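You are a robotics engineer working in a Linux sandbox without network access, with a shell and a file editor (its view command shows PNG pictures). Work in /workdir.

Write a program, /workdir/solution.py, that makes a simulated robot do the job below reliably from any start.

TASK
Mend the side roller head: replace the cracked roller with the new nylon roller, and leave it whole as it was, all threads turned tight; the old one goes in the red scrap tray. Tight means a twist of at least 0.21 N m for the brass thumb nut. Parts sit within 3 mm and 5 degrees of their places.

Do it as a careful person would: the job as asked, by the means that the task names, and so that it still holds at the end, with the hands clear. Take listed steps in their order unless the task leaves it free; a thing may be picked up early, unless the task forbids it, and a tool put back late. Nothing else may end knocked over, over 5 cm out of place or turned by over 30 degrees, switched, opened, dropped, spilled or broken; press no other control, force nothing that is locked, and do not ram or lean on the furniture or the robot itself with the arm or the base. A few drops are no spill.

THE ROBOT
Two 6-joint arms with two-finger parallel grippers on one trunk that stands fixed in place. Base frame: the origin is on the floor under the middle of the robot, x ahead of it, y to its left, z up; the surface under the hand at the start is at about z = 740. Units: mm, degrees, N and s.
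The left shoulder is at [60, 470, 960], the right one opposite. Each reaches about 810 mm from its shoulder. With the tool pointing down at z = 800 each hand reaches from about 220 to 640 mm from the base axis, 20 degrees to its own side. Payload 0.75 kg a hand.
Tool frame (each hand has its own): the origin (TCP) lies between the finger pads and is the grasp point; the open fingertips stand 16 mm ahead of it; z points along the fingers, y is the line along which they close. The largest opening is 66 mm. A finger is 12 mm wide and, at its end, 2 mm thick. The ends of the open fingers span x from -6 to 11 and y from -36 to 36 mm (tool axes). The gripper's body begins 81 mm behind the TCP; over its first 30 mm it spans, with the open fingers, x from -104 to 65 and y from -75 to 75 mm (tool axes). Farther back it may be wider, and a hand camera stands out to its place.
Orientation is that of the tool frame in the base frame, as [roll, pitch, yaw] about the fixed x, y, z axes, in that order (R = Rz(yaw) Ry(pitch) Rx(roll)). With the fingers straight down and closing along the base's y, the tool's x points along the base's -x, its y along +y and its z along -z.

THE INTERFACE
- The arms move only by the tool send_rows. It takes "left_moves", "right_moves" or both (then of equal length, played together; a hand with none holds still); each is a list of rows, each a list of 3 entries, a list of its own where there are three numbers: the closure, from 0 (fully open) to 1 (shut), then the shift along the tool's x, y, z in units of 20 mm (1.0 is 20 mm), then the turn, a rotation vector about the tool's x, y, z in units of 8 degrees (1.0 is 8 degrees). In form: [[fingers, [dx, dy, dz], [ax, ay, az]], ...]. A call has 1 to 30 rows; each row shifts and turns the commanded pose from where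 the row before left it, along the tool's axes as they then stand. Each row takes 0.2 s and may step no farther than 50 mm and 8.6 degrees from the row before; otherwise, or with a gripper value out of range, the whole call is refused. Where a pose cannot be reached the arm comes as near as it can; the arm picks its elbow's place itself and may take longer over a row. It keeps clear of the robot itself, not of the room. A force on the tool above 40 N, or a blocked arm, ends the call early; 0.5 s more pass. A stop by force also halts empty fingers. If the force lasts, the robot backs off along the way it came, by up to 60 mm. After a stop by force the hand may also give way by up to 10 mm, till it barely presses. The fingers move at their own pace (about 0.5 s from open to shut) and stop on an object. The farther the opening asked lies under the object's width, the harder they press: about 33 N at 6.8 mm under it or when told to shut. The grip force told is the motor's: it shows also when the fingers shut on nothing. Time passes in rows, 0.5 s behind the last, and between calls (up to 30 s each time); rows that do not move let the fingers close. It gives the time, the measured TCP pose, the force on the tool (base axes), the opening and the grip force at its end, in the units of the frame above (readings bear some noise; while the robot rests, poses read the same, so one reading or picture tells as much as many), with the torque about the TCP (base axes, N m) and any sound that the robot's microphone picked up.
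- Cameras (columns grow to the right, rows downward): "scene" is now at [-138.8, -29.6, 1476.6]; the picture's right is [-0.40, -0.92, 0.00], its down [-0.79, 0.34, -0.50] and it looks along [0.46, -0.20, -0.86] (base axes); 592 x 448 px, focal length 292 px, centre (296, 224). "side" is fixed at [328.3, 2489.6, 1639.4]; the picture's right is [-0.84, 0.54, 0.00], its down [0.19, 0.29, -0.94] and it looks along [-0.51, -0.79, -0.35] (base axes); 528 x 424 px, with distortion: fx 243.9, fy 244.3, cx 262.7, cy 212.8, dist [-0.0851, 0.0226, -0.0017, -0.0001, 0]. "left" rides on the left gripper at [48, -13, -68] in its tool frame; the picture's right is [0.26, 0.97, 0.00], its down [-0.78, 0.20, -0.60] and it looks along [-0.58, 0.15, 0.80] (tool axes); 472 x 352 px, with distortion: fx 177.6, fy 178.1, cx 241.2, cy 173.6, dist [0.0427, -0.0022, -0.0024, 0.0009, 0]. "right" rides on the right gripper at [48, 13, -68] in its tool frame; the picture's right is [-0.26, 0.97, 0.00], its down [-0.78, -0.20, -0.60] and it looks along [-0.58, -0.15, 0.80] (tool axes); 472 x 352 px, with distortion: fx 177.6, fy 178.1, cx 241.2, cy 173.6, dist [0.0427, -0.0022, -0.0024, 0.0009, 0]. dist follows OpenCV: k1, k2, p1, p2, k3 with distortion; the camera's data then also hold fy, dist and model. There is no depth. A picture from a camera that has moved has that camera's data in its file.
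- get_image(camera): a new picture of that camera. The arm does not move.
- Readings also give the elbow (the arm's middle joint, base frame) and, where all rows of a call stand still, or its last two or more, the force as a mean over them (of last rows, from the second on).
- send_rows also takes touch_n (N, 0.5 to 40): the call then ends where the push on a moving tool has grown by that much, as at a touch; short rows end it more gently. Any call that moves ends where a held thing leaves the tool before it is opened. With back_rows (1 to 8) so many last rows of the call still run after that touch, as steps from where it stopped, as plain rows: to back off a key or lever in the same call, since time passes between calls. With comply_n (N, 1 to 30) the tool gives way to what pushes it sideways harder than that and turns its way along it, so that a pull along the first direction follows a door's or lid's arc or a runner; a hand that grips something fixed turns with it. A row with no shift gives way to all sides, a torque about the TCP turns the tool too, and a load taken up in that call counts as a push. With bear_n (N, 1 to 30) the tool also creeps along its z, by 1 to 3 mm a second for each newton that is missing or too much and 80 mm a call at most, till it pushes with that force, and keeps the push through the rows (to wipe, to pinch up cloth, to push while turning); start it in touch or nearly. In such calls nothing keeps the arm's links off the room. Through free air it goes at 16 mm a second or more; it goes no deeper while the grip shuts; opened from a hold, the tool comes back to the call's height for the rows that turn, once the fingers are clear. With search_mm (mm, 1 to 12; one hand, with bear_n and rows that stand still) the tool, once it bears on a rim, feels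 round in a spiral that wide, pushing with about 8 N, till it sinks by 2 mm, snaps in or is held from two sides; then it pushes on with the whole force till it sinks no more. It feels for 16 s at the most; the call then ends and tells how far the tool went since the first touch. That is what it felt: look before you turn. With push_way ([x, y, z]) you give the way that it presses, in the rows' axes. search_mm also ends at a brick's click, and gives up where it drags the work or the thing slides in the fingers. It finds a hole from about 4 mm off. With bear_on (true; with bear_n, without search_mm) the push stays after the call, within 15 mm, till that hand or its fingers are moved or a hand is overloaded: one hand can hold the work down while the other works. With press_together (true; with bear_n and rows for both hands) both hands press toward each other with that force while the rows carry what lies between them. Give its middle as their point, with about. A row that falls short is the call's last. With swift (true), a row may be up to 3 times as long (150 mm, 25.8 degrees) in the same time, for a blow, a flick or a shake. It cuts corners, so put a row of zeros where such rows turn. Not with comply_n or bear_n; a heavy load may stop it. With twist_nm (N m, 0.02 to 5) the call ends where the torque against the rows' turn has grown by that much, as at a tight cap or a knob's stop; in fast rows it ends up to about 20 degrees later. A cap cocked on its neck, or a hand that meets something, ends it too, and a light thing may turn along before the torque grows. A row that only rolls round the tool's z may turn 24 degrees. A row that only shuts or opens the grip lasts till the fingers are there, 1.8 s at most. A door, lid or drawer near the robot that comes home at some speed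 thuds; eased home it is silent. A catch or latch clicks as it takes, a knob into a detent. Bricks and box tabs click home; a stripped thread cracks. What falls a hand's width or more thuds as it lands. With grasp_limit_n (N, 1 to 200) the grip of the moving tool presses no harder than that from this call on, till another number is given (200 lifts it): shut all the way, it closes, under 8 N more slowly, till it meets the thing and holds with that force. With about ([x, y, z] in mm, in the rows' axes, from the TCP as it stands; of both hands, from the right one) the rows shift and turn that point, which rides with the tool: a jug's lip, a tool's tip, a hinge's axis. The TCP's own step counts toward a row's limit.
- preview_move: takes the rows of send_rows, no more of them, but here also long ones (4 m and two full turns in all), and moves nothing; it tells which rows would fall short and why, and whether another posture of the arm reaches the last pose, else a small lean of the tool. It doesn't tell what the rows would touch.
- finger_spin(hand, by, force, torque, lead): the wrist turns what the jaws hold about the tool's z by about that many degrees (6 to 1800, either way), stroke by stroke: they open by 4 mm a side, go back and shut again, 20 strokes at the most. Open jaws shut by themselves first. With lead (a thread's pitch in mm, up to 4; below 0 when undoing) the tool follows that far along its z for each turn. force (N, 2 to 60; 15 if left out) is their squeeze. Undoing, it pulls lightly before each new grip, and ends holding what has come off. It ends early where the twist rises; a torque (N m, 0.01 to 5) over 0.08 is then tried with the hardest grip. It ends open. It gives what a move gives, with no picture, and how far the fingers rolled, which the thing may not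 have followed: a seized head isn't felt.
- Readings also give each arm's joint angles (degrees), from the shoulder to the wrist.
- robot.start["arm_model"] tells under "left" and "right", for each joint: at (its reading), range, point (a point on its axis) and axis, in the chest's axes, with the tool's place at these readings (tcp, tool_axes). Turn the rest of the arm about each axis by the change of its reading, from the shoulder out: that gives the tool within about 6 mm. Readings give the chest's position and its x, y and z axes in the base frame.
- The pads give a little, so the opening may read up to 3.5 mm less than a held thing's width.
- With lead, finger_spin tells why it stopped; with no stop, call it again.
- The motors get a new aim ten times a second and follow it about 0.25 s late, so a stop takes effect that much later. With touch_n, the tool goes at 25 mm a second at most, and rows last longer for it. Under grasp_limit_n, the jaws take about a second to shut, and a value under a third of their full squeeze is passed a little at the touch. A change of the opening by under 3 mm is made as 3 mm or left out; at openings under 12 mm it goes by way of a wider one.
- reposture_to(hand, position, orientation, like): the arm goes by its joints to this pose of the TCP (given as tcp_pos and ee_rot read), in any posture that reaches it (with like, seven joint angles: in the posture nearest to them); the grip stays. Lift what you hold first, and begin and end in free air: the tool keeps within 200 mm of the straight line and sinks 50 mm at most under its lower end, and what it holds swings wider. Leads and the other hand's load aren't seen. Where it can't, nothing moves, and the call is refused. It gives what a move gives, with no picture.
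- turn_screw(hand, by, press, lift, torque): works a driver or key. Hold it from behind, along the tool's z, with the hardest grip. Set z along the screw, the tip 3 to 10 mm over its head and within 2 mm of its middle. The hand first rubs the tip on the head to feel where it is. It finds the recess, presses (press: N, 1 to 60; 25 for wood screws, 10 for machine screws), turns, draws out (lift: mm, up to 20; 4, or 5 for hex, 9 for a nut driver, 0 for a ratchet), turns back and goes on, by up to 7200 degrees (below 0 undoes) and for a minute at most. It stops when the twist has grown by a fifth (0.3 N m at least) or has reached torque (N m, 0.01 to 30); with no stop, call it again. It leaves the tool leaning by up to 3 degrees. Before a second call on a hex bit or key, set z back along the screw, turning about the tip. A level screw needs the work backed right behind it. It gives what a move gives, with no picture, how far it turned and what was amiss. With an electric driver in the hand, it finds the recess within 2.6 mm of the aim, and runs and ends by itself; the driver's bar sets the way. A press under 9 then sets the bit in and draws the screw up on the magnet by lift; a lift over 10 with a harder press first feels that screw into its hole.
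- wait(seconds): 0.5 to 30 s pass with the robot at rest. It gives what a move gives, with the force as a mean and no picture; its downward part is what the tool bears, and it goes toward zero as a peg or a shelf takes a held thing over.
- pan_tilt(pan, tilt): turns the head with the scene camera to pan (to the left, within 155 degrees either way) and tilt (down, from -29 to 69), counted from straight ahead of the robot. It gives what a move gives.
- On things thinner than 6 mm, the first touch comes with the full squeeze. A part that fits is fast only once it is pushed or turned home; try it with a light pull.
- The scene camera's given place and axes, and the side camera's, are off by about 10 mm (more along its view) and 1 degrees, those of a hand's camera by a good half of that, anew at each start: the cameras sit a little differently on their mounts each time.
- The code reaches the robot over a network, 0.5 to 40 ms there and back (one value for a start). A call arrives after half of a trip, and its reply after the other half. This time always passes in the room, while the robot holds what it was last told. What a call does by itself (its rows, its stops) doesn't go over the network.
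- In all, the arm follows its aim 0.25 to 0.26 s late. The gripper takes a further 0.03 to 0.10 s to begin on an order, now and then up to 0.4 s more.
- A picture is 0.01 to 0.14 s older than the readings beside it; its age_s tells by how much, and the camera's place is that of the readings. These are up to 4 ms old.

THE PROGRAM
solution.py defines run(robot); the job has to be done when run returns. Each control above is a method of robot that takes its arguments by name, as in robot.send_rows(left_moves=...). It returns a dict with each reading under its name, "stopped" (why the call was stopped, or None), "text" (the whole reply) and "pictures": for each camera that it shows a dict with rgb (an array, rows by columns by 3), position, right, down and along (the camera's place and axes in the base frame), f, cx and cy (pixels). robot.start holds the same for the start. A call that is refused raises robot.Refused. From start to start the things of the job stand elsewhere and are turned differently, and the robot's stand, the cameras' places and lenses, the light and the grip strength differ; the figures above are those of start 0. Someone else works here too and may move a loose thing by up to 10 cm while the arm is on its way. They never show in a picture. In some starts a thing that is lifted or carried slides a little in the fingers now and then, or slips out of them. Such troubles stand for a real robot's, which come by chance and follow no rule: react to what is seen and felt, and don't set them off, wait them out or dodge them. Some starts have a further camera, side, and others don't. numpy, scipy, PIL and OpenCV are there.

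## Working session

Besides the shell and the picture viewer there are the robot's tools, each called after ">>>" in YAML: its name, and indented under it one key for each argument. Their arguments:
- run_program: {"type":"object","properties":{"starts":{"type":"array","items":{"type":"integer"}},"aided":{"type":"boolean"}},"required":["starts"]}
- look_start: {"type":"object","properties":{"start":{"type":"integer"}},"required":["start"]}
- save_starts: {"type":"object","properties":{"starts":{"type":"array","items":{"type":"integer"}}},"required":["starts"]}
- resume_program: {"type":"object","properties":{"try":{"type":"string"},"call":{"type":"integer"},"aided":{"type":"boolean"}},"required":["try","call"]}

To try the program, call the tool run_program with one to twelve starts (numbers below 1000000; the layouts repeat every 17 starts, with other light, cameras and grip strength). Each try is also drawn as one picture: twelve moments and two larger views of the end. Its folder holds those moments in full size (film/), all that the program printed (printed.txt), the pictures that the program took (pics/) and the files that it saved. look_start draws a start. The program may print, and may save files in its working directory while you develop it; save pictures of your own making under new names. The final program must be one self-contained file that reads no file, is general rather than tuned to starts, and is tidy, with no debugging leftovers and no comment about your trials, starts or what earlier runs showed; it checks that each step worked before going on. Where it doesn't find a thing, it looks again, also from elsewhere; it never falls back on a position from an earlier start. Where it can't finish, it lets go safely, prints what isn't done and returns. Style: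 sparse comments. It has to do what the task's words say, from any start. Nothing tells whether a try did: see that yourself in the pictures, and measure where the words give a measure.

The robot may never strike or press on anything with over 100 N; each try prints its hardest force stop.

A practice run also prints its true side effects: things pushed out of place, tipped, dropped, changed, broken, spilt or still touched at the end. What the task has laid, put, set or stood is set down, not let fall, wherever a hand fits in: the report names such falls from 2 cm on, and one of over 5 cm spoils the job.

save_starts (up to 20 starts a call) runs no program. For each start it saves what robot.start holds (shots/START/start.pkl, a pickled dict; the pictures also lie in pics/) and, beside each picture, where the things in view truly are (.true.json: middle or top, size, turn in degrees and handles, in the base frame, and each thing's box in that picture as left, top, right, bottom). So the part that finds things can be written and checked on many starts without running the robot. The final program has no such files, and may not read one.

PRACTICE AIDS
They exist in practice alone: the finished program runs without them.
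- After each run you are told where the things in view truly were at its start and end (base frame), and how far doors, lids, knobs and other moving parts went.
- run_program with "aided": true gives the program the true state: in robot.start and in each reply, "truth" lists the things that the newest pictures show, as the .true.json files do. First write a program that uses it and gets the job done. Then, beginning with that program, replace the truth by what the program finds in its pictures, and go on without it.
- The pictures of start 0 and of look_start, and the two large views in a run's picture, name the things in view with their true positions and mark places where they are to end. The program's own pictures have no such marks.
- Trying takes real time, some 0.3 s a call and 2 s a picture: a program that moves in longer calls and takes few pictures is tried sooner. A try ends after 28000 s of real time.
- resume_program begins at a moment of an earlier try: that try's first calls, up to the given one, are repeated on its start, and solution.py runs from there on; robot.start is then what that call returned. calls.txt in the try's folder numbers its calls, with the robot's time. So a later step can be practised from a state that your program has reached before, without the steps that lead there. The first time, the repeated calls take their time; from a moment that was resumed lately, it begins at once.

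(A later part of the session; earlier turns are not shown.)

>>> run_program:
  starts: [210,211,212,213,214,215,216,217,218,219,220,221]

```text
start 210: the program ran to its end; ended at 795 s after 439 calls; force stops 0; side effects: none; picture: runs/104_start210/film.png
truly, at the start (base frame, mm): nylon roller middle [450.0, 15.0, 784.0], turned -90.0 degrees; steel roller middle [450.0, 15.0, 818.0], turned -90.0 degrees; nylon roller middle [617.0, 103.0, 760.0], turned 130.0 degrees; nylon roller middle [450.0, -155.0, 784.0], turned -90.0 degrees; steel roller middle [450.0, -155.0, 818.0], turned -90.0 degrees; tie bar middle [450.0, -70.0, 839.0], turned -90.0 degrees; brass thumb nut middle [450.0, 15.0, 853.0], turned -90.0 degrees; brass thumb nut middle [450.0, -155.0, 853.0], turned -90.0 degrees; cracked roller middle [450.0, -70.0, 784.0], turned -90.0 degrees; former scrap top [465.0, -345.0, 744.0], turned -90.0 degrees; hose spigot middle [433.0, 336.0, 765.0], turned -90.0 degrees; red scrap tray middle [465.0, -345.0, 755.0], turned -90.0 degrees; drain plug middle [443.0, 408.0, 765.0], turned -90.0 degrees; vent cap middle [573.0, 336.0, 757.0], turned 90.0 degrees
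truly, at the end (base frame, mm): nylon roller middle [450.0, 15.0, 784.0], turned -90.0 degrees; steel roller middle [450.0, 15.0, 818.0], turned -90.0 degrees; nylon roller middle [450.0, -70.0, 784.0], turned 61.0 degrees; steel roller middle [450.0, -70.0, 818.0], turned -62.0 degrees; nylon roller middle [450.0, -155.0, 784.0], turned -90.0 degrees; steel roller middle [450.0, -155.0, 818.0], turned -90.0 degrees; tie bar middle [450.0, -70.0, 839.0], turned -90.0 degrees; brass thumb nut middle [450.0, 15.0, 853.0], turned 161.0 degrees; brass thumb nut middle [450.0, -155.0, 853.0], turned -180.0 degrees; cracked roller middle [468.0, -344.0, 764.0], turned -119.0 degrees; former scrap top [465.0, -345.0, 744.0], turned -90.0 degrees; hose spigot middle [433.0, 336.0, 765.0], turned -90.0 degrees; drain plug middle [443.0, 408.0, 765.0], turned -90.0 degrees; red scrap tray middle [465.0, -345.0, 755.0], turned -90.0 degrees
The roller is replaced and the head is whole again.

start 211: the program ran to its end; ended at 1030 s after 499 calls; force stops 0; side effects: none; picture: runs/104_start211/film.png
truly, at the start (base frame, mm): nylon roller middle [500.0, 15.0, 784.0], turned -90.0 degrees; steel roller middle [500.0, 15.0, 818.0], turned -90.0 degrees; nylon roller middle [378.0, 53.0, 760.0], turned 25.0 degrees; nylon roller middle [500.0, -155.0, 784.0], turned -90.0 degrees; steel roller middle [500.0, -155.0, 818.0], turned -90.0 degrees; tie bar middle [500.0, -70.0, 839.0], turned -90.0 degrees; brass thumb nut middle [500.0, 15.0, 853.0], turned -90.0 degrees; brass thumb nut middle [500.0, -155.0, 853.0], turned -90.0 degrees; cracked roller middle [500.0, -70.0, 784.0], turned -90.0 degrees; former scrap top [515.0, -345.0,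 744.0], turned -90.0 degrees; hose spigot middle [483.0, 336.0, 765.0], turned -90.0 degrees
truly, at the end (base frame, mm): nylon roller middle [500.0, 15.0, 784.0], turned -90.0 degrees; steel roller middle [500.0, 15.0, 818.0], turned -90.0 degrees; nylon roller middle [500.0, -70.0, 784.0], turned 6.0 degrees; steel roller middle [500.0, -70.0, 818.0], turned -93.0 degrees; nylon roller middle [500.0, -155.0, 784.0], turned -90.0 degrees; steel roller middle [500.0, -155.0, 818.0], turned -90.0 degrees; tie bar middle [500.0, -71.0, 839.0], turned -90.0 degrees; brass thumb nut middle [500.0, 15.0, 853.0], turned 19.0 degrees; brass thumb nut middle [500.0, -155.0, 853.0], turned -178.0 degrees; cracked roller middle [518.0, -344.0, 764.0], turned -118.0 degrees; former scrap top [515.0, -345.0, 744.0], turned -90.0 degrees; hose spigot middle [483.0, 336.0, 765.0], turned -90.0 degrees; red scrap tray middle [515.0, -345.0, 755.0], turned -90.0 degrees; float ball middle [623.0, 408.0, 769.0], turned 90.0 degrees
The roller is replaced and the head is whole again.

start 212: the program ran to its end; ended at 716 s after 418 calls; force stops 0; side effects: none; picture: runs/104_start212/film.png
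truly, at the start (base frame, mm): nylon roller middle [450.0, 65.0, 784.0], turned -90.0 degrees; steel roller middle [450.0, 65.0, 818.0], turned -90.0 degrees; nylon roller middle [304.0, -39.0, 760.0], turned 97.0 degrees; steel roller middle [450.0, -20.0, 818.0], turned -90.0 degrees; nylon roller middle [450.0, -105.0, 784.0], turned -90.0 degrees; steel roller middle [450.0, -105.0, 818.0], turned -90.0 degrees; tie bar middle [450.0, -20.0, 839.0], turned -90.0 degrees; brass thumb nut middle [450.0, 65.0, 853.0], turned -90.0 degrees; brass thumb nut middle [450.0, -105.0, 853.0], turned -90.0 degrees; cracked roller middle [450.0, -20.0, 784.0], turned -90.0 degrees; former scrap top [465.0, -295.0, 744.0], turned -90.0 degrees; red scrap tray middle [465.0, -295.0, 755.0], turned -90.0 degrees
truly, at the end (base frame, mm): nylon roller middle [450.0, 65.0, 784.0], turned -90.0 degrees; steel roller middle [450.0, 65.0, 818.0], turned -90.0 degrees; nylon roller middle [450.0, -20.0, 784.0], turned 86.0 degrees; steel roller middle [450.0, -20.0, 818.0], turned -86.0 degrees; nylon roller middle [450.0, -105.0, 784.0], turned -90.0 degrees; tie bar middle [451.0, -19.0, 839.0], turned -90.0 degrees; brass thumb nut middle [450.0, 65.0, 853.0], turned 71.0 degrees; brass thumb nut middle [450.0, -105.0, 853.0], turned 155.0 degrees; cracked roller middle [467.0, -294.0, 764.0], turned -114.0 degrees; former scrap top [465.0, -295.0, 744.0], turned -90.0 degrees; hose spigot middle [433.0, 386.0, 765.0], turned -90.0 degrees; red scrap tray middle [465.0, -295.0, 755.0], turned -90.0 degrees
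The roller is replaced and the head is whole again.

start 213: the program ran to its end; ended at 755 s after 441 calls; force stops 0; side effects: none; picture: runs/104_start213/film.png
truly, at the start (base frame, mm): nylon roller middle [450.0, 65.0, 784.0], turned -90.0 degrees; steel roller middle [450.0, 65.0, 818.0], turned -90.0 degrees; nylon roller middle [483.0, 229.0, 760.0], turned -70.0 degrees; steel roller middle [450.0, -20.0, 818.0], turned -90.0 degrees; nylon roller middle [450.0, -105.0, 784.0], turned -90.0 degrees; steel roller middle [450.0, -105.0, 818.0], turned -90.0 degrees; tie bar middle [450.0, -20.0, 839.0], turned -90.0 degrees; brass thumb nut middle [450.0, 65.0, 853.0], turned -90.0 degrees; brass thumb nut middle [450.0, -105.0, 853.0], turned -90.0 degrees; cracked roller middle [450.0, -20.0, 784.0], turned -90.0 degrees; former scrap top [465.0, -295.0, 744.0], turned -90.0 degrees; red scrap tray middle [465.0, -295.0, 755.0], turned -90.0 degrees; roller leaflet middle [663.0, 23.0, 873.0], turned -86.0 degrees
truly, at the end (base frame, mm): nylon roller middle [450.0, 65.0, 784.0], turned -90.0 degrees; steel roller middle [450.0, 65.0, 818.0], turned -90.0 degrees; nylon roller middle [450.0, -20.0, 784.0], turned -117.0 degrees; steel roller middle [450.0, -20.0, 818.0], turned -60.0 degrees; nylon roller middle [450.0, -105.0, 784.0], turned -90.0 degrees; steel roller middle [450.0, -105.0, 818.0], turned -90.0 degrees; tie bar middle [449.0, -21.0, 839.0], turned -90.0 degrees; brass thumb nut middle [450.0, 65.0, 853.0], turned 72.0 degrees; brass thumb nut middle [450.0, -105.0, 853.0], turned 69.0 degrees; cracked roller middle [467.0, -294.0, 764.0], turned -113.0 degrees; former scrap top [465.0, -295.0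, 744.0], turned -90.0 degrees; hose spigot middle [433.0, 386.0, 765.0], turned -90.0 degrees; drain plug middle [443.0, 458.0, 765.0], turned -90.0 degrees; red scrap tray middle [465.0, -295.0, 755.0], turned -90.0 degrees; black thumb nut middle [510.0, 386.0, 756.0], turned 90.0 degrees; black thumb nut middle [510.0, 458.0, 756.0], turned 90.0 degrees
The roller is replaced and the head is whole again.

start 214: the program ran to its end; ended at 794 s after 438 calls; force stops 0; side effects: none; picture: runs/104_start214/film.png
truly, at the start (base frame, mm): nylon roller middle [450.0, 15.0, 784.0], turned -90.0 degrees; steel roller middle [450.0, 15.0, 818.0], turned -90.0 degrees; nylon roller middle [303.0, 232.0, 760.0], turned 49.0 degrees; steel roller middle [450.0, -70.0, 818.0], turned -90.0 degrees; nylon roller middle [450.0, -155.0, 784.0], turned -90.0 degrees; steel roller middle [450.0, -155.0, 818.0], turned -90.0 degrees; tie bar middle [450.0, -70.0, 839.0], turned -90.0 degrees; brass thumb nut middle [450.0, 15.0, 853.0], turned -90.0 degrees; brass thumb nut middle [450.0, -155.0, 853.0], turned -90.0 degrees; cracked roller middle [450.0, -70.0, 784.0], turned -90.0 degrees; former scrap top [465.0, -345.0, 744.0], turned -90.0 degrees; red scrap tray middle [465.0, -345.0, 755.0], turned -90.0 degrees; hose spigot middle [433.0, 336.0, 765.0], turned -90.0 degrees
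truly, at the end (base frame, mm): nylon roller middle [450.0, 15.0, 784.0], turned -90.0 degrees; steel roller middle [450.0, 15.0, 818.0], turned -90.0 degrees; nylon roller middle [450.0, -70.0, 784.0], turned 6.0 degrees; steel roller middle [450.0, -70.0, 818.0], turned -64.0 degrees; nylon roller middle [450.0, -155.0, 784.0], turned -90.0 degrees; steel roller middle [450.0, -155.0, 818.0], turned -90.0 degrees; tie bar middle [450.0, -70.0, 839.0], turned -90.0 degrees; brass thumb nut middle [450.0, 15.0, 853.0], turned 148.0 degrees; brass thumb nut middle [450.0, -155.0, 853.0], turned 163.0 degrees; cracked roller middle [465.0, -345.0, 764.0], turned -118.0 degrees; former scrap top [465.0, -345.0, 744.0], turned -90.0 degrees; hose spigot middle [433.0, 336.0, 765.0], turned -90.0 degrees; drain plug middle [443.0, 408.0, 765.0], turned -90.0 degrees; red scrap tray middle [465.0, -345.0, 755.0], turned -90.0 degrees; black thumb nut middle [510.0, 336.0, 756.0], turned 90.0 degrees; black thumb nut middle [510.0, 408.0, 756.0], turned 90.0 degrees
The roller is replaced and the head is whole again.

start 215: the program ran to its end; ended at 761 s after 431 calls; force stops 0; side effects: none; picture: runs/104_start215/film.png
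truly, at the start (base frame, mm): nylon roller middle [450.0, 65.0, 784.0], turned -90.0 degrees; steel roller middle [450.0, 65.0, 818.0], turned -90.0 degrees; nylon roller middle [350.0, 74.0, 760.0], turned 55.0 degrees; steel roller middle [450.0, -20.0, 818.0], turned -90.0 degrees; nylon roller middle [450.0, -105.0, 784.0], turned -90.0 degrees; steel roller middle [450.0, -105.0, 818.0], turned -90.0 degrees; tie bar middle [450.0, -20.0, 839.0], turned -90.0 degrees; brass thumb nut middle [450.0, 65.0, 853.0], turned -90.0 degrees; brass thumb nut middle [450.0, -105.0, 853.0], turned -90.0 degrees; cracked roller middle [450.0, -20.0, 784.0], turned -90.0 degrees; former scrap top [465.0, -295.0, 744.0], turned -90.0 degrees; hose spigot middle [433.0, 386.0, 765.0], turned -90.0 degrees; red scrap tray middle [465.0, -295.0, 755.0], turned -90.0 degrees; black thumb nut middle [510.0, 386.0, 756.0], turned 90.0 degrees
truly, at the end (base frame, mm): nylon roller middle [450.0, 65.0, 784.0], turned -90.0 degrees; steel roller middle [450.0, 65.0, 818.0], turned -90.0 degrees; nylon roller middle [450.0, -20.0, 784.0], turned 39.0 degrees; steel roller middle [450.0, -20.0, 818.0], turned -59.0 degrees; nylon roller middle [450.0, -105.0, 784.0], turned -90.0 degrees; steel roller middle [450.0, -105.0, 818.0], turned -90.0 degrees; tie bar middle [450.0, -20.0, 839.0], turned -90.0 degrees; brass thumb nut middle [450.0, 65.0, 853.0], turned 129.0 degrees; brass thumb nut middle [450.0, -105.0, 853.0], turned 129.0 degrees; cracked roller middle [470.0, -295.0, 764.0], turned -115.0 degrees; former scrap top [465.0, -295.0, 744.0], turned -90.0 degrees; hose spigot middle [433.0, 386.0, 765.0], turned -90.0 degrees; drain plug middle [443.0, 458.0, 765.0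], turned -90.0 degrees; red scrap tray middle [465.0, -295.0, 755.0], turned -90.0 degrees; black thumb nut middle [510.0, 386.0, 756.0], turned 90.0 degrees; black thumb nut middle [510.0, 458.0, 756.0], turned 90.0 degrees
The roller is replaced and the head is whole again.

start 216: the program ran to its end; ended at 842 s after 470 calls; force stops 0; side effects: none; picture: runs/104_start216/film.png
truly, at the start (base frame, mm): nylon roller middle [450.0, 15.0, 784.0], turned -90.0 degrees; steel roller middle [450.0, 15.0, 818.0], turned -90.0 degrees; nylon roller middle [338.0, 94.0, 760.0], turned -35.0 degrees; steel roller middle [450.0, -70.0, 818.0], turned -90.0 degrees; nylon roller middle [450.0, -155.0, 784.0], turned -90.0 degrees; steel roller middle [450.0, -155.0, 818.0], turned -90.0 degrees; tie bar middle [450.0, -70.0, 839.0], turned -90.0 degrees; brass thumb nut middle [450.0, 15.0, 853.0], turned -90.0 degrees; brass thumb nut middle [450.0, -155.0, 853.0], turned -90.0 degrees; cracked roller middle [450.0, -70.0, 784.0], turned -90.0 degrees; former scrap top [465.0, -345.0, 744.0], turned -90.0 degrees; red scrap tray middle [465.0, -345.0, 755.0], turned -90.0 degrees; hose spigot middle [433.0, 336.0, 765.0], turned -90.0 degrees; black thumb nut middle [510.0, 336.0, 756.0], turned 90.0 degrees; drain plug middle [443.0, 408.0, 765.0], turned -90.0 degrees; vent cap middle [573.0, 336.0, 757.0], turned 90.0 degrees
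truly, at the end (base frame, mm): nylon roller middle [450.0, 15.0, 784.0], turned -90.0 degrees; steel roller middle [450.0, 15.0, 818.0], turned -90.0 degrees; nylon roller middle [450.0, -70.0, 784.0], turned -61.0 degrees; steel roller middle [450.0, -70.0, 818.0], turned -60.0 degrees; nylon roller middle [450.0, -155.0, 784.0], turned -90.0 degrees; steel roller middle [450.0, -155.0, 818.0], turned -90.0 degrees; tie bar middle [449.0, -71.0, 839.0], turned -90.0 degrees; brass thumb nut middle [450.0, 15.0, 853.0], turned 142.0 degrees; brass thumb nut middle [450.0, -155.0, 853.0], turned 172.0 degrees; cracked roller middle [468.0, -342.0, 764.0], turned -119.0 degrees; former scrap top [465.0, -345.0, 744.0], turned -90.0 degrees; hose spigot middle [433.0, 336.0, 765.0], turned -90.0 degrees; drain plug middle [443.0, 408.0, 765.0], turned -90.0 degrees; red scrap tray middle [465.0, -345.0, 755.0], turned -90.0 degrees; black thumb nut middle [510.0, 336.0, 756.0], turned 90.0 degrees; black thumb nut middle [510.0, 408.0, 756.0], turned 90.0 degrees
Trying again because the fingers have caught on something beside the left thumb nut.
The roller is replaced and the head is whole again.

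start 217: the program ran to its end; ended at 880 s after 507 calls; force stops 0; side effects: none; picture: runs/104_start217/film.png
truly, at the start (base frame, mm): nylon roller middle [450.0, 15.0, 784.0], turned -90.0 degrees; steel roller middle [450.0, 15.0, 818.0], turned -90.0 degrees; nylon roller middle [400.0, 114.0, 760.0], turned 136.0 degrees; steel roller middle [450.0, -70.0, 818.0], turned -90.0 degrees; nylon roller middle [450.0, -155.0, 784.0], turned -90.0 degrees; steel roller middle [450.0, -155.0, 818.0], turned -90.0 degrees; tie bar middle [450.0, -70.0, 839.0], turned -90.0 degrees; brass thumb nut middle [450.0, 15.0, 853.0], turned -90.0 degrees; brass thumb nut middle [450.0, -155.0, 853.0], turned -90.0 degrees; cracked roller middle [450.0, -70.0, 784.0], turned -90.0 degrees; former scrap top [465.0, -345.0, 744.0], turned -90.0 degrees; red scrap tray middle [465.0, -345.0, 755.0], turned -90.0 degrees; hose spigot middle [433.0, 336.0, 765.0], turned -90.0 degrees; black thumb nut middle [510.0, 336.0, 756.0], turned 90.0 degrees; drain plug middle [443.0, 408.0, 765.0], turned -90.0 degrees
truly, at the end (base frame, mm): nylon roller middle [450.0, 15.0, 784.0], turned -90.0 degrees; steel roller middle [450.0, 15.0, 818.0], turned -90.0 degrees; nylon roller middle [450.0, -70.0, 784.0], turned 107.0 degrees; steel roller middle [450.0, -70.0, 818.0], turned -60.0 degrees; nylon roller middle [450.0, -155.0, 784.0], turned -90.0 degrees; steel roller middle [450.0, -155.0, 818.0], turned -90.0 degrees; tie bar middle [451.0, -69.0, 839.0], turned -90.0 degrees; brass thumb nut middle [450.0, 15.0, 853.0], turned -71.0 degrees; brass thumb nut middle [450.0, -155.0, 853.0], turned -159.0 degrees; cracked roller middle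 [466.0, -346.0, 764.0], turned -119.0 degrees; former scrap top [465.0, -345.0, 744.0], turned -90.0 degrees; red scrap tray middle [465.0, -345.0, 755.0], turned -90.0 degrees
Trying again because a part has slipped in the left hand.
Trying again because a part has slipped in the left hand.
The roller is replaced and the head is whole again.

start 218: the program ran to its end; ended at 920 s after 478 calls; force stops 0; side effects: none; picture: runs/104_start218/film.png
truly, at the start (base frame, mm): nylon roller middle [450.0, 15.0, 784.0], turned -90.0 degrees; steel roller middle [450.0, 15.0, 818.0], turned -90.0 degrees; nylon roller middle [333.0, 153.0, 760.0], turned -20.0 degrees; steel roller middle [450.0, -70.0, 818.0], turned -90.0 degrees; nylon roller middle [450.0, -155.0, 784.0], turned -90.0 degrees; steel roller middle [450.0, -155.0, 818.0], turned -90.0 degrees; tie bar middle [450.0, -70.0, 839.0], turned -90.0 degrees; brass thumb nut middle [450.0, 15.0, 853.0], turned -90.0 degrees; brass thumb nut middle [450.0, -155.0, 853.0], turned -90.0 degrees; cracked roller middle [450.0, -70.0, 784.0], turned -90.0 degrees; former scrap top [465.0, -345.0, 744.0], turned -90.0 degrees; red scrap tray middle [465.0, -345.0, 755.0], turned -90.0 degrees; roller leaflet middle [724.0, -206.0, 873.0], turned -105.0 degrees; hose spigot middle [433.0, 336.0, 765.0], turned -90.0 degrees; black thumb nut middle [510.0, 336.0, 756.0], turned 90.0 degrees; drain plug middle [443.0, 408.0, 765.0], turned -90.0 degrees
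truly, at the end (base frame, mm): nylon roller middle [450.0, 15.0, 784.0], turned -90.0 degrees; steel roller middle [450.0, 15.0, 818.0], turned -90.0 degrees; nylon roller middle [450.0, -70.0, 784.0], turned -72.0 degrees; steel roller middle [450.0, -70.0, 818.0], turned -63.0 degrees; nylon roller middle [450.0, -155.0, 784.0], turned -90.0 degrees; steel roller middle [450.0, -155.0, 818.0], turned -90.0 degrees; tie bar middle [451.0, -70.0, 839.0], turned -90.0 degrees; brass thumb nut middle [450.0, 15.0, 853.0], turned 178.0 degrees; brass thumb nut middle [450.0, -155.0, 853.0], turned 114.0 degrees; cracked roller middle [468.0, -343.0, 764.0], turned -118.0 degrees; former scrap top [465.0, -345.0, 744.0], turned -90.0 degrees; red scrap tray middle [465.0, -345.0, 755.0], turned -90.0 degrees; float ball middle [573.0, 408.0, 769.0], turned 90.0 degrees
The roller is replaced and the head is whole again.

start 219: the program ran to its end; ended at 847 s after 473 calls; force stops 0; side effects: none; picture: runs/104_start219/film.png
truly, at the start (base frame, mm): nylon roller middle [450.0, 15.0, 784.0], turned -90.0 degrees; steel roller middle [450.0, 15.0, 818.0], turned -90.0 degrees; nylon roller middle [466.0, 149.0, 760.0], turned 89.0 degrees; steel roller middle [450.0, -70.0, 818.0], turned -90.0 degrees; nylon roller middle [450.0, -155.0, 784.0], turned -90.0 degrees; steel roller middle [450.0, -155.0, 818.0], turned -90.0 degrees; tie bar middle [450.0, -70.0, 839.0], turned -90.0 degrees; brass thumb nut middle [450.0, 15.0, 853.0], turned -90.0 degrees; brass thumb nut middle [450.0, -155.0, 853.0], turned -90.0 degrees; cracked roller middle [450.0, -70.0, 784.0], turned -90.0 degrees; former scrap top [465.0, -345.0,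 744.0], turned -90.0 degrees; red scrap tray middle [465.0, -345.0, 755.0], turned -90.0 degrees; hose spigot middle [433.0, 336.0, 765.0], turned -90.0 degrees
truly, at the end (base frame, mm): nylon roller middle [450.0, 15.0, 784.0], turned -90.0 degrees; steel roller middle [450.0, 15.0, 818.0], turned -90.0 degrees; nylon roller middle [450.0, -70.0, 784.0], turned 58.0 degrees; steel roller middle [450.0, -70.0, 818.0], turned -116.0 degrees; nylon roller middle [450.0, -155.0, 784.0], turned -90.0 degrees; steel roller middle [450.0, -155.0, 818.0], turned -90.0 degrees; tie bar middle [450.0, -71.0, 839.0], turned -90.0 degrees; brass thumb nut middle [450.0, 15.0, 853.0], turned 124.0 degrees; brass thumb nut middle [450.0, -155.0, 853.0], turned -170.0 degrees; cracked roller middle [470.0, -345.0, 764.0], turned -119.0 degrees; former scrap top [465.0, -345.0, 744.0], turned -90.0 degrees; red scrap tray middle [465.0, -345.0, 755.0], turned -90.0 degrees
The roller is replaced and the head is whole again.

start 220: the program ran to its end; ended at 800 s after 405 calls; force stops 0; side effects: none; picture: runs/104_start220/film.png
truly, at the start (base frame, mm): nylon roller middle [500.0, 15.0, 784.0], turned -90.0 degrees; steel roller middle [500.0, 15.0, 818.0], turned -90.0 degrees; nylon roller middle [541.0, 160.0, 760.0], turned 70.0 degrees; steel roller middle [500.0, -70.0, 818.0], turned -90.0 degrees; nylon roller middle [500.0, -155.0, 784.0], turned -90.0 degrees; steel roller middle [500.0, -155.0, 818.0], turned -90.0 degrees; tie bar middle [500.0, -70.0, 839.0], turned -90.0 degrees; brass thumb nut middle [500.0, 15.0, 853.0], turned -90.0 degrees; brass thumb nut middle [500.0, -155.0, 853.0], turned -90.0 degrees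; cracked roller middle [500.0, -70.0, 784.0], turned -90.0 degrees; former scrap top [515.0, -345.0, 744.0], turned -90.0 degrees; red scrap tray middle [515.0, -345.0, 755.0], turned -90.0 degrees; hose spigot middle [483.0, 336.0, 765.0], turned -90.0 degrees; roller leaflet middle [719.0, 5.0, 873.0], turned -92.0 degrees; vent cap middle [623.0, 336.0, 757.0], turned 90.0 degrees
truly, at the end (base frame, mm): nylon roller middle [500.0, 15.0, 784.0], turned -90.0 degrees; steel roller middle [500.0, 15.0, 818.0], turned -90.0 degrees; nylon roller middle [500.0, -70.0, 784.0], turned 28.0 degrees; steel roller middle [500.0, -70.0, 818.0], turned -92.0 degrees; nylon roller middle [500.0, -155.0, 784.0], turned -90.0 degrees; steel roller middle [500.0, -155.0, 818.0], turned -90.0 degrees; tie bar middle [501.0, -70.0, 839.0], turned -90.0 degrees; brass thumb nut middle [393.0, 126.0, 748.0], turned 34.0 degrees; brass thumb nut middle [586.0, -160.0, 748.0], turned 20.0 degrees; cracked roller middle [517.0, -345.0, 764.0], turned -118.0 degrees; former scrap top [515.0, -345.0, 744.0], turned -90.0 degrees; hose spigot middle [483.0, 336.0, 765.0], turned -90.0 degrees; drain plug middle [493.0, 408.0, 765.0], turned -90.0 degrees; red scrap tray middle [515.0, -345.0, 755.0], turned -90.0 degrees; black thumb nut middle [560.0, 408.0, 756.0], turned 90.0 degrees
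Trying again because a part has slipped in the right hand.
Trying again because the right thumb nut lies where no hand can take it.
Trying again because the right thumb nut lies where no hand can take it.
Trying again because the right thumb nut lies where no hand can take it.
Trying again because the right thumb nut lies where no hand can take it.
Trying again because the right thumb nut lies where no hand can take it.
Trying again because the right thumb nut lies where no hand can take it.
Stopped because the right thumb nut lies where no hand can take it. Not done: refit and tighten the right thumb nut; refit and tighten the left thumb nut; retighten the right thumb nut; retighten the left thumb nut.

start 221: the program ran to its end; ended at 734 s after 426 calls; force stops 0; side effects: none; picture: runs/104_start221/film.png
truly, at the start (base frame, mm): nylon roller middle [450.0, 65.0, 784.0], turned -90.0 degrees; steel roller middle [450.0, 65.0, 818.0], turned -90.0 degrees; nylon roller middle [344.0, 52.0, 760.0], turned 110.0 degrees; steel roller middle [450.0, -20.0, 818.0], turned -90.0 degrees; nylon roller middle [450.0, -105.0, 784.0], turned -90.0 degrees; steel roller middle [450.0, -105.0, 818.0], turned -90.0 degrees; tie bar middle [450.0, -20.0, 839.0], turned -90.0 degrees; brass thumb nut middle [450.0, 65.0, 853.0], turned -90.0 degrees; brass thumb nut middle [450.0, -105.0, 853.0], turned -90.0 degrees; cracked roller middle [450.0, -20.0, 784.0], turned -90.0 degrees; former scrap top [465.0, -295.0, 744.0], turned -90.0 degrees; red scrap tray middle [465.0, -295.0, 755.0], turned -90.0 degrees; hose spigot middle [433.0, 386.0, 765.0], turned -90.0 degrees; black thumb nut middle [510.0, 386.0, 756.0], turned 90.0 degrees
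truly, at the end (base frame, mm): nylon roller middle [450.0, 65.0, 784.0], turned -90.0 degrees; steel roller middle [450.0, 65.0, 818.0], turned -90.0 degrees; nylon roller middle [450.0, -20.0, 784.0], turned 97.0 degrees; tie bar middle [451.0, -19.0, 839.0], turned -90.0 degrees; brass thumb nut middle [450.0, 65.0, 853.0], turned 133.0 degrees; cracked roller middle [467.0, -295.0, 764.0], turned -114.0 degrees; former scrap top [465.0, -295.0, 744.0], turned -90.0 degrees; red scrap tray middle [465.0, -295.0, 755.0], turned -90.0 degrees; float ball middle [573.0, 458.0, 769.0], turned 90.0 degrees
The roller is replaced and the head is whole again.
```

View /workdir/runs/104_start220/film.png

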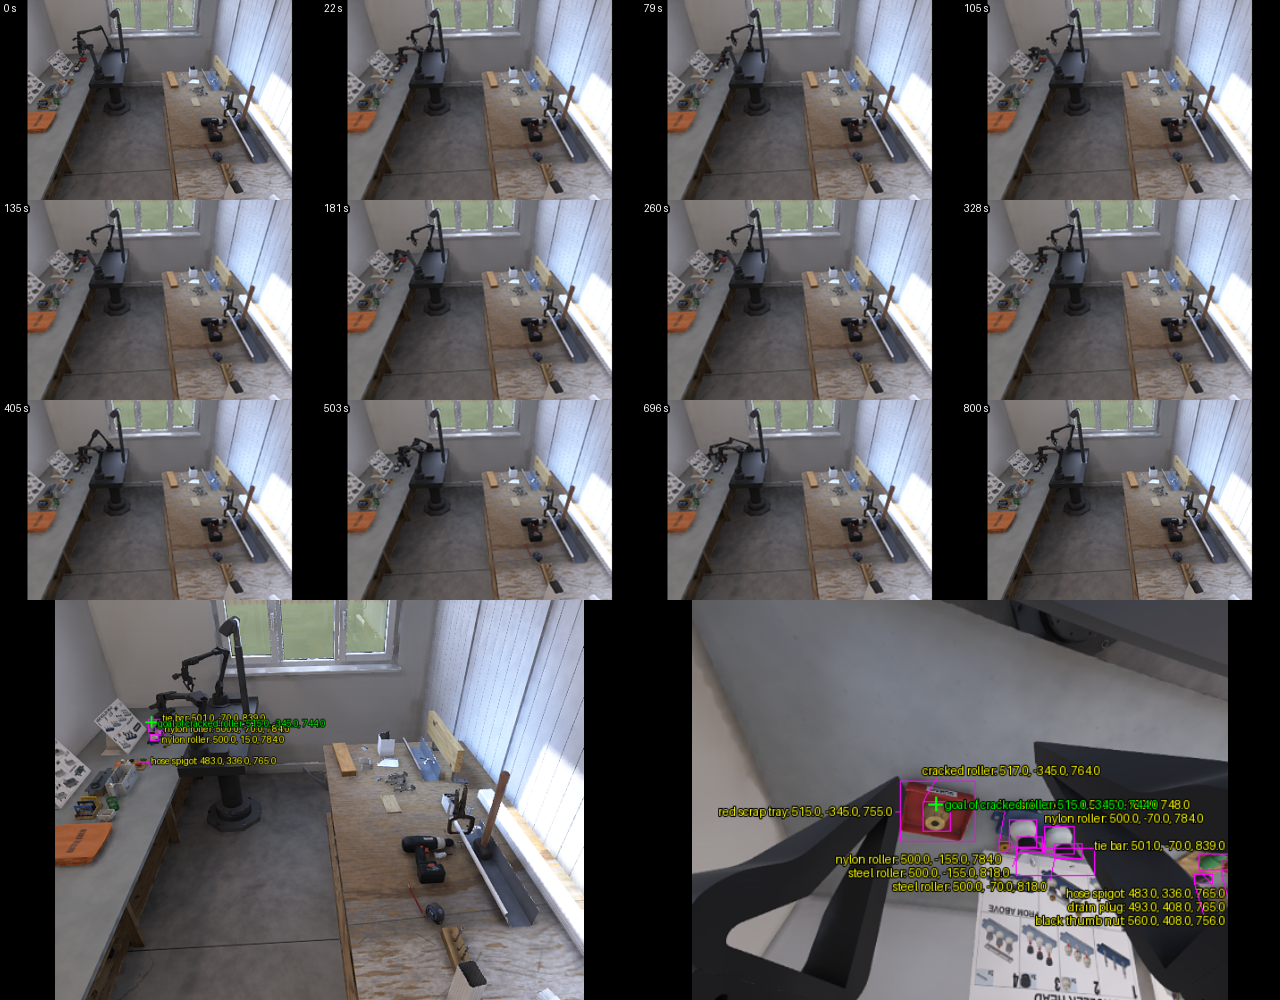

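```bash
cd /workdir && sed -n 340,720p src/d_job.py
```

```text
                fit = Fit(view, T @ shift(*centre) @ yawed(bearing(row) - 90), spread(5, 5, 8, 3, 3, 3),
                          [(shape, shift(z=-118) @ pose) for shape, pose in self.head_bodies()],
                          reaches=(8, 6, 4, 3, 2, 2))
                if fit.quality > .55:
                    arm.anchor(view, fit.T @ shift(z=-118))
                    self.travel(arm, arm.vantage([0, 0, 60], 200, 25))
                    view = self.observe(arm)
                    if view.anchored:
                        return view
                    raise Failed(f'the {arm.side} camera has lost sight of the head')
        raise Failed('the roller head is not to be seen')

    def find_cracked(self, view):
        """The post whose nylon roller has yellowed."""
        yellow = []
        for roller in self.nylons:
            uv = outline(view, view.T @ roller.seat, [(NYLON, shift())], self.covers(self.right, view.T, roller))[1]
            r, g, b = np.median(view.colours((uv + uv.mean(0)) / 2), 0) if len(uv) > 10 else np.ones(3)
            yellow.append((r + g) / (2 * b))
        if max(yellow) < 1.2 * np.median(yellow):
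            raise Failed('none of the rollers looks cracked')
        return int(np.argmax(yellow))

    def find_tray(self, arm):
        aims = [(0, -230), (0, -380), (-130, -300), (0, 230), (-180, 0)]
        aims = aims if self.tray is None else [self.tray[:2, 3]] + aims
        for _ in range(8):
            self.travel(arm, arm.vantage([*aims.pop(0), 0], 230, 20))
            view = self.observe(arm)
            for blob in view.blobs(red, 400)[:2]:
                centre, sides, angle = cv2.minAreaRect(view.on_plane(view.T, blob, 22)[:, :2].astype(np.float32))
                if 105 < min(sides) < 150 and 125 < max(sides) < 175:
                    self.tray = shift(*centre) @ yawed(angle + 90 * (sides[0] > sides[1]))
                    return
                if 50 < min(sides) and max(sides) < 200 and np.hypot(*centre) < 500:
                    aims.insert(0, np.array(centre) + 25 * unit(centre - arm.shoulder()[:2]))
            if not aims:
                break
        raise Failed('the scrap tray is not to be seen')

    def colours_around(self, arm, view, place):
        points = apply(view.T @ place, np.vstack([circle(r, 0)[0] for r in (15, 30, 45)]))
        uv = view.pixels(points)
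        return view.colours(uv[view.shows(uv) & ~covered(points, self.covers(arm, view.T))]) + 5

    def fit_part(self, arm, view, part, guess, slide):
        """How strongly the loose part shows near the guess, and its pose there.

        Toward the leaflet and the other things on the bench, the fit has to be better; it may be worse for a part
        that is dark or has fallen over. The bar counts for more with each hole that shows, and for less on edge,
        where its thin side fits any single line."""
        ground, covers = part.settled(guess)[0], self.covers(arm, view.T, part)
        rocks = (12 if part.on_edge(guess) else .3, 8) if part.shape is BAR else (2, 2)
        cov = spread(5, 5, 5, *rocks, .01 if part.axis(guess) is None else 8)
        bodies = [(part.shape, inv(ground) @ guess)]
        fit = Fit(view, view.T @ ground, cov, bodies, covers, slide)
        faint = tilt(guess) > 45 or part.looks is dark
        least = .68 if guess[0, 3] > BACK or guess[1, 3] > 350 else .45 if faint else .6
        if (fit.quality < least or fit.count < (.25 if part.shape is BAR else .4) * len(silhouette(fit.T, bodies))
                or part.looks(*tints(view, fit.uv).T).mean() < .3):
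            return 0, guess
        pose = inv(view.T) @ fit.T @ inv(ground) @ guess
        holes = view.holes_seen(view.T @ pose, covers) if part.shape is BAR else []
        ground, attitude = part.settled(pose)
        if abs(tilt(attitude) - tilt(pose)) < 4:
            pose = ground @ attitude
        if sum(holes) < len(holes) / 2 or not self.may_lie(arm, part, pose):
            return 0, guess
        return fit.evidence * (1 + sum(holes)) / (2 if part.on_edge(guess) else 1), pose

    def may_lie(self, arm, part, pose):
        """Whether the part would rest on something there, within the work area and not inside another thing."""
        others = [(BASE, shift())] + [(p.shape, p.pose) for p in self.parts if p is not part]
        free = clearance([middle(part.shape, pose)], others) > min(part.shape.hi[1:] * (.6, .3))
        rests = part.floor(pose) < 14 or pose[0, 3] < 80 and self.room(arm, part.props(pose), part) < 14
        return free and rests and apply(pose, part.hull())[:, 2].min() > -14 and (pose[:2, 3] < (260, 460)).all()

    def fit_any_way(self, arm, view, part, guess, slide):
        """As fit_part, but the part may turn out to lie in another way than guessed, or at another depth.

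        On its side it looks much alike at several headings, so there the one last seen is favoured."""
        if part.shape is BAR:
            others = [(pose, 0) for pose in self.bar_poses(arm, view) if apart(pose, guess) < 130]
        else:
            point, others = middle(part.shape, guess), []
            ray, ways = point - inv(view.T)[:3, 3], part.ways_to_lie()
            if BASE.distance(point[None])[0] < part.shape.hi[0] + 5:
                ways += [shift(z=BASE.hi[2]) @ way for way in ways] + part.ways_to_lean()
            else:
                ways = [shift(z=part.floor(guess)) @ way for way in ways]
            for way in ways:
                to_point = point - middle(part.shape, way)
                others.append((shift(*to_point - ray * to_point[2] / ray[2]) @ way, slide))
        evidence, pose = self.fit_part(arm, view, part, guess, slide)
        fits = [(evidence * (1.2 if guess is part.pose and tilt(guess) > 45 else 1), pose)]
        return max(fits + [self.fit_part(arm, view, part, *start) for start in others], key=lambda fit: fit[0])

    def spot(self, arm, part, guess, fit):
        """Take a picture from close by. True if the part shows near the guess."""
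        evidence, pose = fit(arm, self.look_for(arm, part), part, guess, 18)
        if evidence > 200:
            part.pose = pose
        return evidence > 200

    def bar_poses(self, arm, view):
        """Poses for the bar that lay its holes on dark specks: flat, on edge, leaning or on top of the head."""
        slopes = [(14 + 1.3 * abs(rise), rise) for rise in range(-60, 61, 12)]
        covers = self.covers(arm, view.T, self.bar)
        for height, rise in slopes + list(product((105, 120), (-24, -12, 0, 12, 24))):
            a, b = (view.on_plane(view.T, view.specks, z) for z in (height, height + rise))
            for i, j in np.argwhere((abs(np.linalg.norm(a[:, None] - b, axis=2) - 85) < 5) & (a[:, :1] < 200)):
                x = unit(b[j] - a[i])
                x *= np.copysign(1, x @ self.bar.pose[:3, 0])
                y = unit(np.cross(UP, x))
                for roll in range(-90, 91, 30) if height < 20 else (0,):
                    pose = frame(np.c_[x, y, np.cross(x, y)] @ rot([roll, 0, 0]), a[i]) @ shift(z=-12)
                    if view.holes_seen(view.T @ pose, covers).sum() > 1 and self.may_lie(arm, self.bar, pose):
                        yield pose

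    def sightings(self, arm, part):
        """Take a picture from afar. Gives the poses where the part seems to lie, on the bench or on the head."""
        view = self.look_for(arm, part)
        if part.shape is BAR:
            fits = [self.fit_part(arm, view, part, pose, 0) for pose in self.bar_poses(arm, view)]
        else:
            places = [shift(x, y) for x in range(-300, 251, 50) for y in range(-600, 451, 50)]
            places += [shift(0, y, z) for y in range(-100, 101, 50) for z in (64, 105)]
            nodes = [place @ way for place in places for way in part.ways_to_lie() if apart(place, inv(view.T)) < 380]
            guesses = sweep(view, view.T, part.shape, view.patches(part.looks), nodes, self.covers(arm, view.T, part))
            fits = [self.fit_any_way(arm, view, part, guess, 6) for guess in guesses]
        return distinct(part.shape, [fit for fit in fits if fit[0] > 200])

    def viewpoint(self, arm, part, pose):
        """A hand, this one if it can, and its pose for a close, slanting and open view of the part."""
        point, near = middle(part.shape, pose), 140 if part.shape is BAR else 85
        ways = product(self.arms, (near, near + 50, near + 120), (20, 10, 0, -20, -35), range(-120, 121, 20))
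        ways = sorted(ways, key=lambda way: 60 * (way[0] is not arm) + way[1] / 2 - way[2] + abs(way[3]) / 3)
        for hand, far, lean, yaw in ways:
            tool = hand.facing(point) @ yawed(yaw) @ pointing(lean) @ shift(z=-far)
            if (hand.stretch(tool) > 300 and self.room(hand, apply(tool, gripper(66))) > 20 and hand.suits(tool)
                    and self.share_hidden(hand, tool, part, pose) < .3):
                return hand, tool
        return arm, arm.vantage(point, 250, 3)

    def locate(self, arm, part):
        """Look closely at the loose part's last place, then all around, and closely at whatever may be it."""
        last, guesses = part.pose[:2, 3], part.worth_a_look([part.pose])
        aims = sorted(AIMS, key=lambda aim: np.hypot(*aim - last + (100, 0)))
        aims.insert(0, last + 50 * unit(arm.shoulder()[:2] - last))
        while guesses or aims:
            if guesses:
                hand, tool = self.viewpoint(arm, part, guesses[0])
                self.travel(hand, tool)
                if self.spot(hand, part, guesses[0], self.fit_any_way):
                    return
                part.misses.append(guesses.pop(0))
            else:
                point = np.r_[aims.pop(0), 0]
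                hand = arm if arm.stretch(arm.facing(point) @ pointing(20)) < SPAN else self.nearer(part, shift(*point))
                self.travel(hand, hand.vantage(point, 270, 3))
                guesses = part.worth_a_look(self.sightings(hand, part))
        raise Failed(f'the {part.name} is not to be seen')

    def pose_on_post(self, arm, view, part):
        """The part's pose if it shows on its post, straight or cocked; else None.

        Seen from the side, a nut fits any straight line behind it, so it has to show its colour too."""
        straight = [shift(z=z) @ part.seat for z in np.arange(0, part.rim - part.seat[2, 3], 6)]
        cocked = [pose @ frame(rot(v)) for pose in straight[-4:] for v in 15 * circle(1, 0)[0][::4]]
        for guesses, play, lean in ((straight, .7, 1), (cocked * (part.shape is not BAR), 2, 6)):
            cov = spread(play, play, 3, lean, lean, .5 if part.shape is BAR else .01)
            fits = [Fit(view, view.T @ guess, cov, [(part.shape, shift())], self.covers(arm, view.T, part))
                    for guess in guesses]
            for fit in sorted(fits, key=lambda fit: -fit.quality)[:1]:
                if (fit.quality > .55 and apart(inv(view.T) @ fit.T, part.seat) < 2 + 2 * play
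                        and (part.shape is not NUT or golden(*tints(view, fit.uv).T).mean() > .4)):
                    return inv(view.T) @ fit.T

    def check_post(self, arm, part):
        """Look whether the part is on its post. True if it sits right down on its seat."""
        for distance, lean in ((110, 35), (150, 45)):
            self.travel(arm, arm.vantage(part.seat[:3, 3] * [1, 1, 0] + 100 * UP, distance, lean))
            pose = self.pose_on_post(arm, self.observe(arm), part)
            if pose is not None:
                seated = pose[2, 3] < part.seat[2, 3] + 2.5 and tilt(pose) < 5
                part.pose, part.on_head = part.seat if seated else pose, True
                return seated
        part.on_head = False
        return False

    # ---- planning

    def room(self, arm, points, but=None, floor=-np.inf):
        """The least distance from the points to the things around, but for what makes up the floor under them.

        The leaflet leans back behind all the parts."""
        back = max(BACK, *(p.pose[0, 3] + 30 for p in self.parts))
        things = [(FOOT, shift()), (LEAFLET, frame(rot([0, 27, 0]), (back, 0, 0))), self.platform(arm)]
        things += [(Box((-8, -8, 0), (8, 8, top)), shift(0, y)) for y, top in POSTS.items()]
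        things += [(p.shape, p.pose) for p in self.parts if p is not but] + [(wall, self.tray) for wall in TRAY_WALLS]
        return clearance(np.maximum(points, (-np.inf, -np.inf, floor + 12)), things)

    def turned(self, arm, part, pose):
        """An upright pose of the part, turned toward the arm as far as the part's symmetry allows."""
        ahead = arm.facing(pose[:3, 3])
        return ahead @ yawed(wrapped(bearing(pose[:, 0]) - bearing(ahead[:, 0]), 180) if part.shape is BAR else 0)

    def nearer(self, part, pose):
        return min(self.arms, key=lambda arm: arm.stretch(self.turned(arm, part, pose) @ part.grasp(0)))

    def ease(self, arm, part, pose, grasp):
        """The room that the open hand has at a grasp; none if the arm is ill placed for it."""
        room = self.room(arm, apply(grasp, gripper(part.opening)), part, part.floor(pose))
        return room if room and arm.suits(shift(z=20) @ grasp) else 0

    def grips(self, arm, part, pose, leans, rolls=(0,)):
        """The hand's yaws, leans and rolls that can lift a loose part; none under the platform or on edge.

        The bar is always taken from the same end, so that it goes back the way round that it was."""
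        if part.on_edge(pose) or apply(arm.head @ pose, part.hull())[:, 0].min() < PLATFORM.hi[0] + 5:
            return []
        axis, ahead = part.axis(pose), bearing(arm.shoulder() - pose[:3, 3])
        if axis is None:
            return list(product(range(-125, 126, 25), leans, [0]))
        turns = (0,) if part.shape is BAR else (0, 180)
        return list(product([wrapped(axis - ahead + turn) for turn in turns], leans, rolls))

    def grasp_for(self, arm, part, pose, grip):
        """The tool's pose for that grip, with the fingertips clear of the ground."""
        yaw, lean, roll = grip
        point = apply(pose, [0, 0, part.tips + 6 if tilt(pose) < 30 else part.belt])
        yaw += bearing(arm.shoulder() - point)
        if part.axis(pose) is not None:
            yaw += wrapped(part.axis(pose) - yaw, 180)
        grasp = shift(*point) @ yawed(yaw) @ frame(rot([roll, 0, 0])) @ pointing(lean) @ shift(z=-10)
        tips = apply(grasp, list(product((-2, 8), (-part.opening / 2, part.opening / 2), [16])))
        return shift(z=max(part.floor(pose) + 1 - tips[:, 2].min(), 0)) @ grasp

    def grip_ease(self, arm, part, pose, grip):
        return self.ease(arm, part, pose, self.grasp_for(arm, part, pose, grip))

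    def tilt_after(self, arm, part, pose, grip):
        return abs(part.least_tilt(inv(self.grasp_for(arm, part, pose, grip)) @ pose))

    def plain_grip(self, arm, part, pose, least=0):
        """A grip with which this hand can go on to fit the part; None if it has to be moved or stood up first."""
        grips = sorted(self.grips(arm, part, pose, range(least, least + 17, 2)), key=lambda g: g[1] + abs(g[0]) / 5)
        return next((grip for margin in (12, 6) for grip in grips
                     if tilt(pose) < 6 and self.grip_ease(arm, part, pose, grip) > margin), None)

    def any_grip(self, part, user):
        """The hand and grip that bring the loose part nearest to upright; None if it cannot be lifted.

        There is little room to pass the bar on, so its user had better take it."""
        pose, detour = part.pose, 60 * (part.shape is BAR)
        choices = [(arm, grip) for arm in self.arms for grip in self.grips(arm, part, pose, LEANS, ROLLS)]
        choices.sort(key=lambda c: 2 * self.tilt_after(c[0], part, pose, c[1]) + np.abs(c[1]) @ (.2, 1, 4)
                     + detour * (c[0] is not user))
        return next(((arm, grip) for margin in (10, 5) for arm, grip in choices
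                     if self.grip_ease(arm, part, pose, grip) > margin), None)

    def any_hold(self, part):
        """A hand and a way to get its fingers around the part, if only askew or off its middle."""
        turns = range(0, 360, 180 if part.shape is BAR else 30)
        alongs = range(-90, 91, 30) if part.shape is BAR else (0,)
        holds = product(alongs, [(part.axis(part.pose) or 0) + turn for turn in turns], LEANS)
        holds = sorted(holds, key=lambda hold: abs(hold[0]) / 3 + abs(hold[2]))
        for margin in (10, 5, 1):
            for hold, arm in product(holds, self.arms):
                grasp = part.hold_for(part.pose, *hold)
                if self.ease(arm, part, part.pose, grasp) > margin and arm.suits(grasp @ shift(z=-55)):
                    return arm, hold
        raise Failed(f'the {part.name} lies where no hand can take it')

    def crowding(self, arm, part):
        """Another loose part that stands close by this one and is easy to take away; else None."""
        hull = apply(part.pose, part.hull())
        return next((other for other in self.loose_parts(arm, part)
                     if clearance(hull, [(other.shape, other.pose)]) < 15 and not self.in_tray(other)
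                     and self.plain_grip(self.nearer(other, other.seat), other, other.pose)), None)

    def serves(self, part, place, users):
        """Whether the work can go on from that place: the users take the part there, or a hand tips it further."""
        ground, attitude = part.settled(place)
        pose = ground @ attitude
        if tilt(pose) < 1:
            return all(user.lean_for(part, self.turned(user, part, pose), 100) <= 5
                       and self.plain_grip(user, part, pose) for user in users)
        return any(self.tilt_after(arm, part, pose, grip) < tilt(pose) - 45
                   and self.grip_ease(arm, part, pose, grip) > 16
                   for arm in self.arms for grip in self.grips(arm, part, pose, LEANS))

    def free_places(self, arm, part, users):
        """Poses on the bench for the held part, roomy ones first. The far right is kept for the bar.

        Where none serves, any will do that lies toward the users, or at last the one that the part came from."""
        attitude = lying(part.shape, part.least_tilt(arm.held))
        yaws, right = ((0,), -300) if part.shape is BAR else (range(-100, 101, 25), -120)
        for first, around, margin, anywhere in ((right, 45, 18, False), (-360, 22, 8, False), (-360, 22, 8, True)):
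            near = shift(-110, right if (users[0] if users and anywhere else arm) is self.right else 200)
            grid = [(shift(x, y), yaw) for x in range(-215, -79, 15) for y in range(first, 301, 20) for yaw in yaws]
            for spot, yaw in sorted(grid, key=lambda entry: apart(entry[0], near) + abs(entry[1]) / 3):
                place = self.turned(arm, part, spot @ yawed(90)) @ yawed(yaw) @ attitude
                if (self.room(arm, apply(place, part.hull()), part) > around
                        and self.ease(arm, part, place, place @ inv(arm.held)) > margin
                        and (anywhere or self.serves(part, place, users))):
                    yield place
        if apart(part.pose, part.seat) > 12:
            yield arm.taken_at @ arm.held

    # ---- moving

    def park(self, arm):
        side = np.sign(arm.shoulder()[1])
        self.travel(arm, arm.facing(apply(inv(arm.head), [260, 350 * side, BENCH_Z + 260])) @ pointing(0))
        self.active = None

    def travel(self, arm, goal):
        """Go up, across and down to the goal.

        A load is carried low where nothing tall is near. The long bar leaves the head, and comes to it, crosswise."""
        if self.active not in (None, arm):
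            self.park(self.active)
        self.active = arm
        hull = np.vstack([gripper(arm.width)] + ([apply(arm.held, arm.load.hull())] if arm.load else []))
        route, path = [arm.pose(), goal], []
        front, rear = sorted(route, key=lambda pose: pose[0, 3])
        if arm.load is self.bar and rear[0, 3] > -70 > front[0, 3]:
            route.insert(1, shift(y=(rear - front)[1, 3]) @ front)
        for pose in (pose for leg in zip(route, route[1:]) for pose in arm.between(*leg, 24)):
            points = apply(pose, hull)
            tall = (HEAD.distance(points * [1, 1, 0]) < 40) | (apply(arm.head, points)[:, 0] < PLATFORM.hi[0] + 10)
            rise = (np.where(tall | (not arm.load), OVER_HEAD, OVER_BENCH) - points[:, 2]).max()
            if arm.load and not path and rise > 0:
                path.append(shift(z=min(rise, 16)) @ pose)
            path.append(arm.within_reach(shift(z=rise) @ pose) if rise > 0 else pose)
        if arm.go(*path, goal):
            raise Failed(f'the {arm.side} arm has met something on its way')

    def clasp(self, arm, part):
        """Shut the fingers on the part. False if they do not hold it."""
        arm.grip(0)
        if arm.holds(part):
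            arm.take_on(part, inv(arm.pose()) @ part.pose)
        else:
            arm.grip(part.opening)
        return arm.load is part

    def let_go(self, arm, pose, on_head=False):
        part, arm.load = arm.load, None
        part.pose, part.on_head = pose, on_head
        arm.grip(part.opening)

    def rise(self, arm, height):
        arm.go(arm.within_reach(shift(z=height) @ arm.pose()), step=12)

    def reach_for(self, arm, part, grasp):
        """Bring the open fingers down around a part on the head."""
        over = max(part.rim, part.pose[2, 3] + part.shape.hi[2]) - apply(grasp, [0, 0, 16])[2]
        self.travel(arm, arm.within_reach(shift(z=over + 50) @ grasp))
        arm.grip(part.opening)
        self.observe(arm)
        arm.go(shift(z=max(over + 12, 24)) @ grasp, step=12)
        if not self.observe(arm).anchored:
            raise Failed(f'the {arm.side} camera has lost sight of the head')
        arm.go(arm.above(grasp, 20), step=8, lead=1)
        if not arm.glide(grasp):
            raise Failed(f'something is in the way of the {part.name}')

    def draw_off(self, arm, part):
        """Lift the held part straight up off its post."""
        pose = upright(arm.pose() @ arm.held)
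        clear = shift(*(part.seat - pose)[:2, 3], part.rim + 14 - pose[2, 3]) @ pose @ inv(arm.held)
        for _ in range(4):
            arm.go(clear, step=6)
            if (arm.pose() @ arm.held)[2, 3] > part.rim + 6:
                self.observe(arm)
                return
        self.let_go(arm, part.seat, True)
        raise Failed(f'the {part.name} does not come off its post')
```

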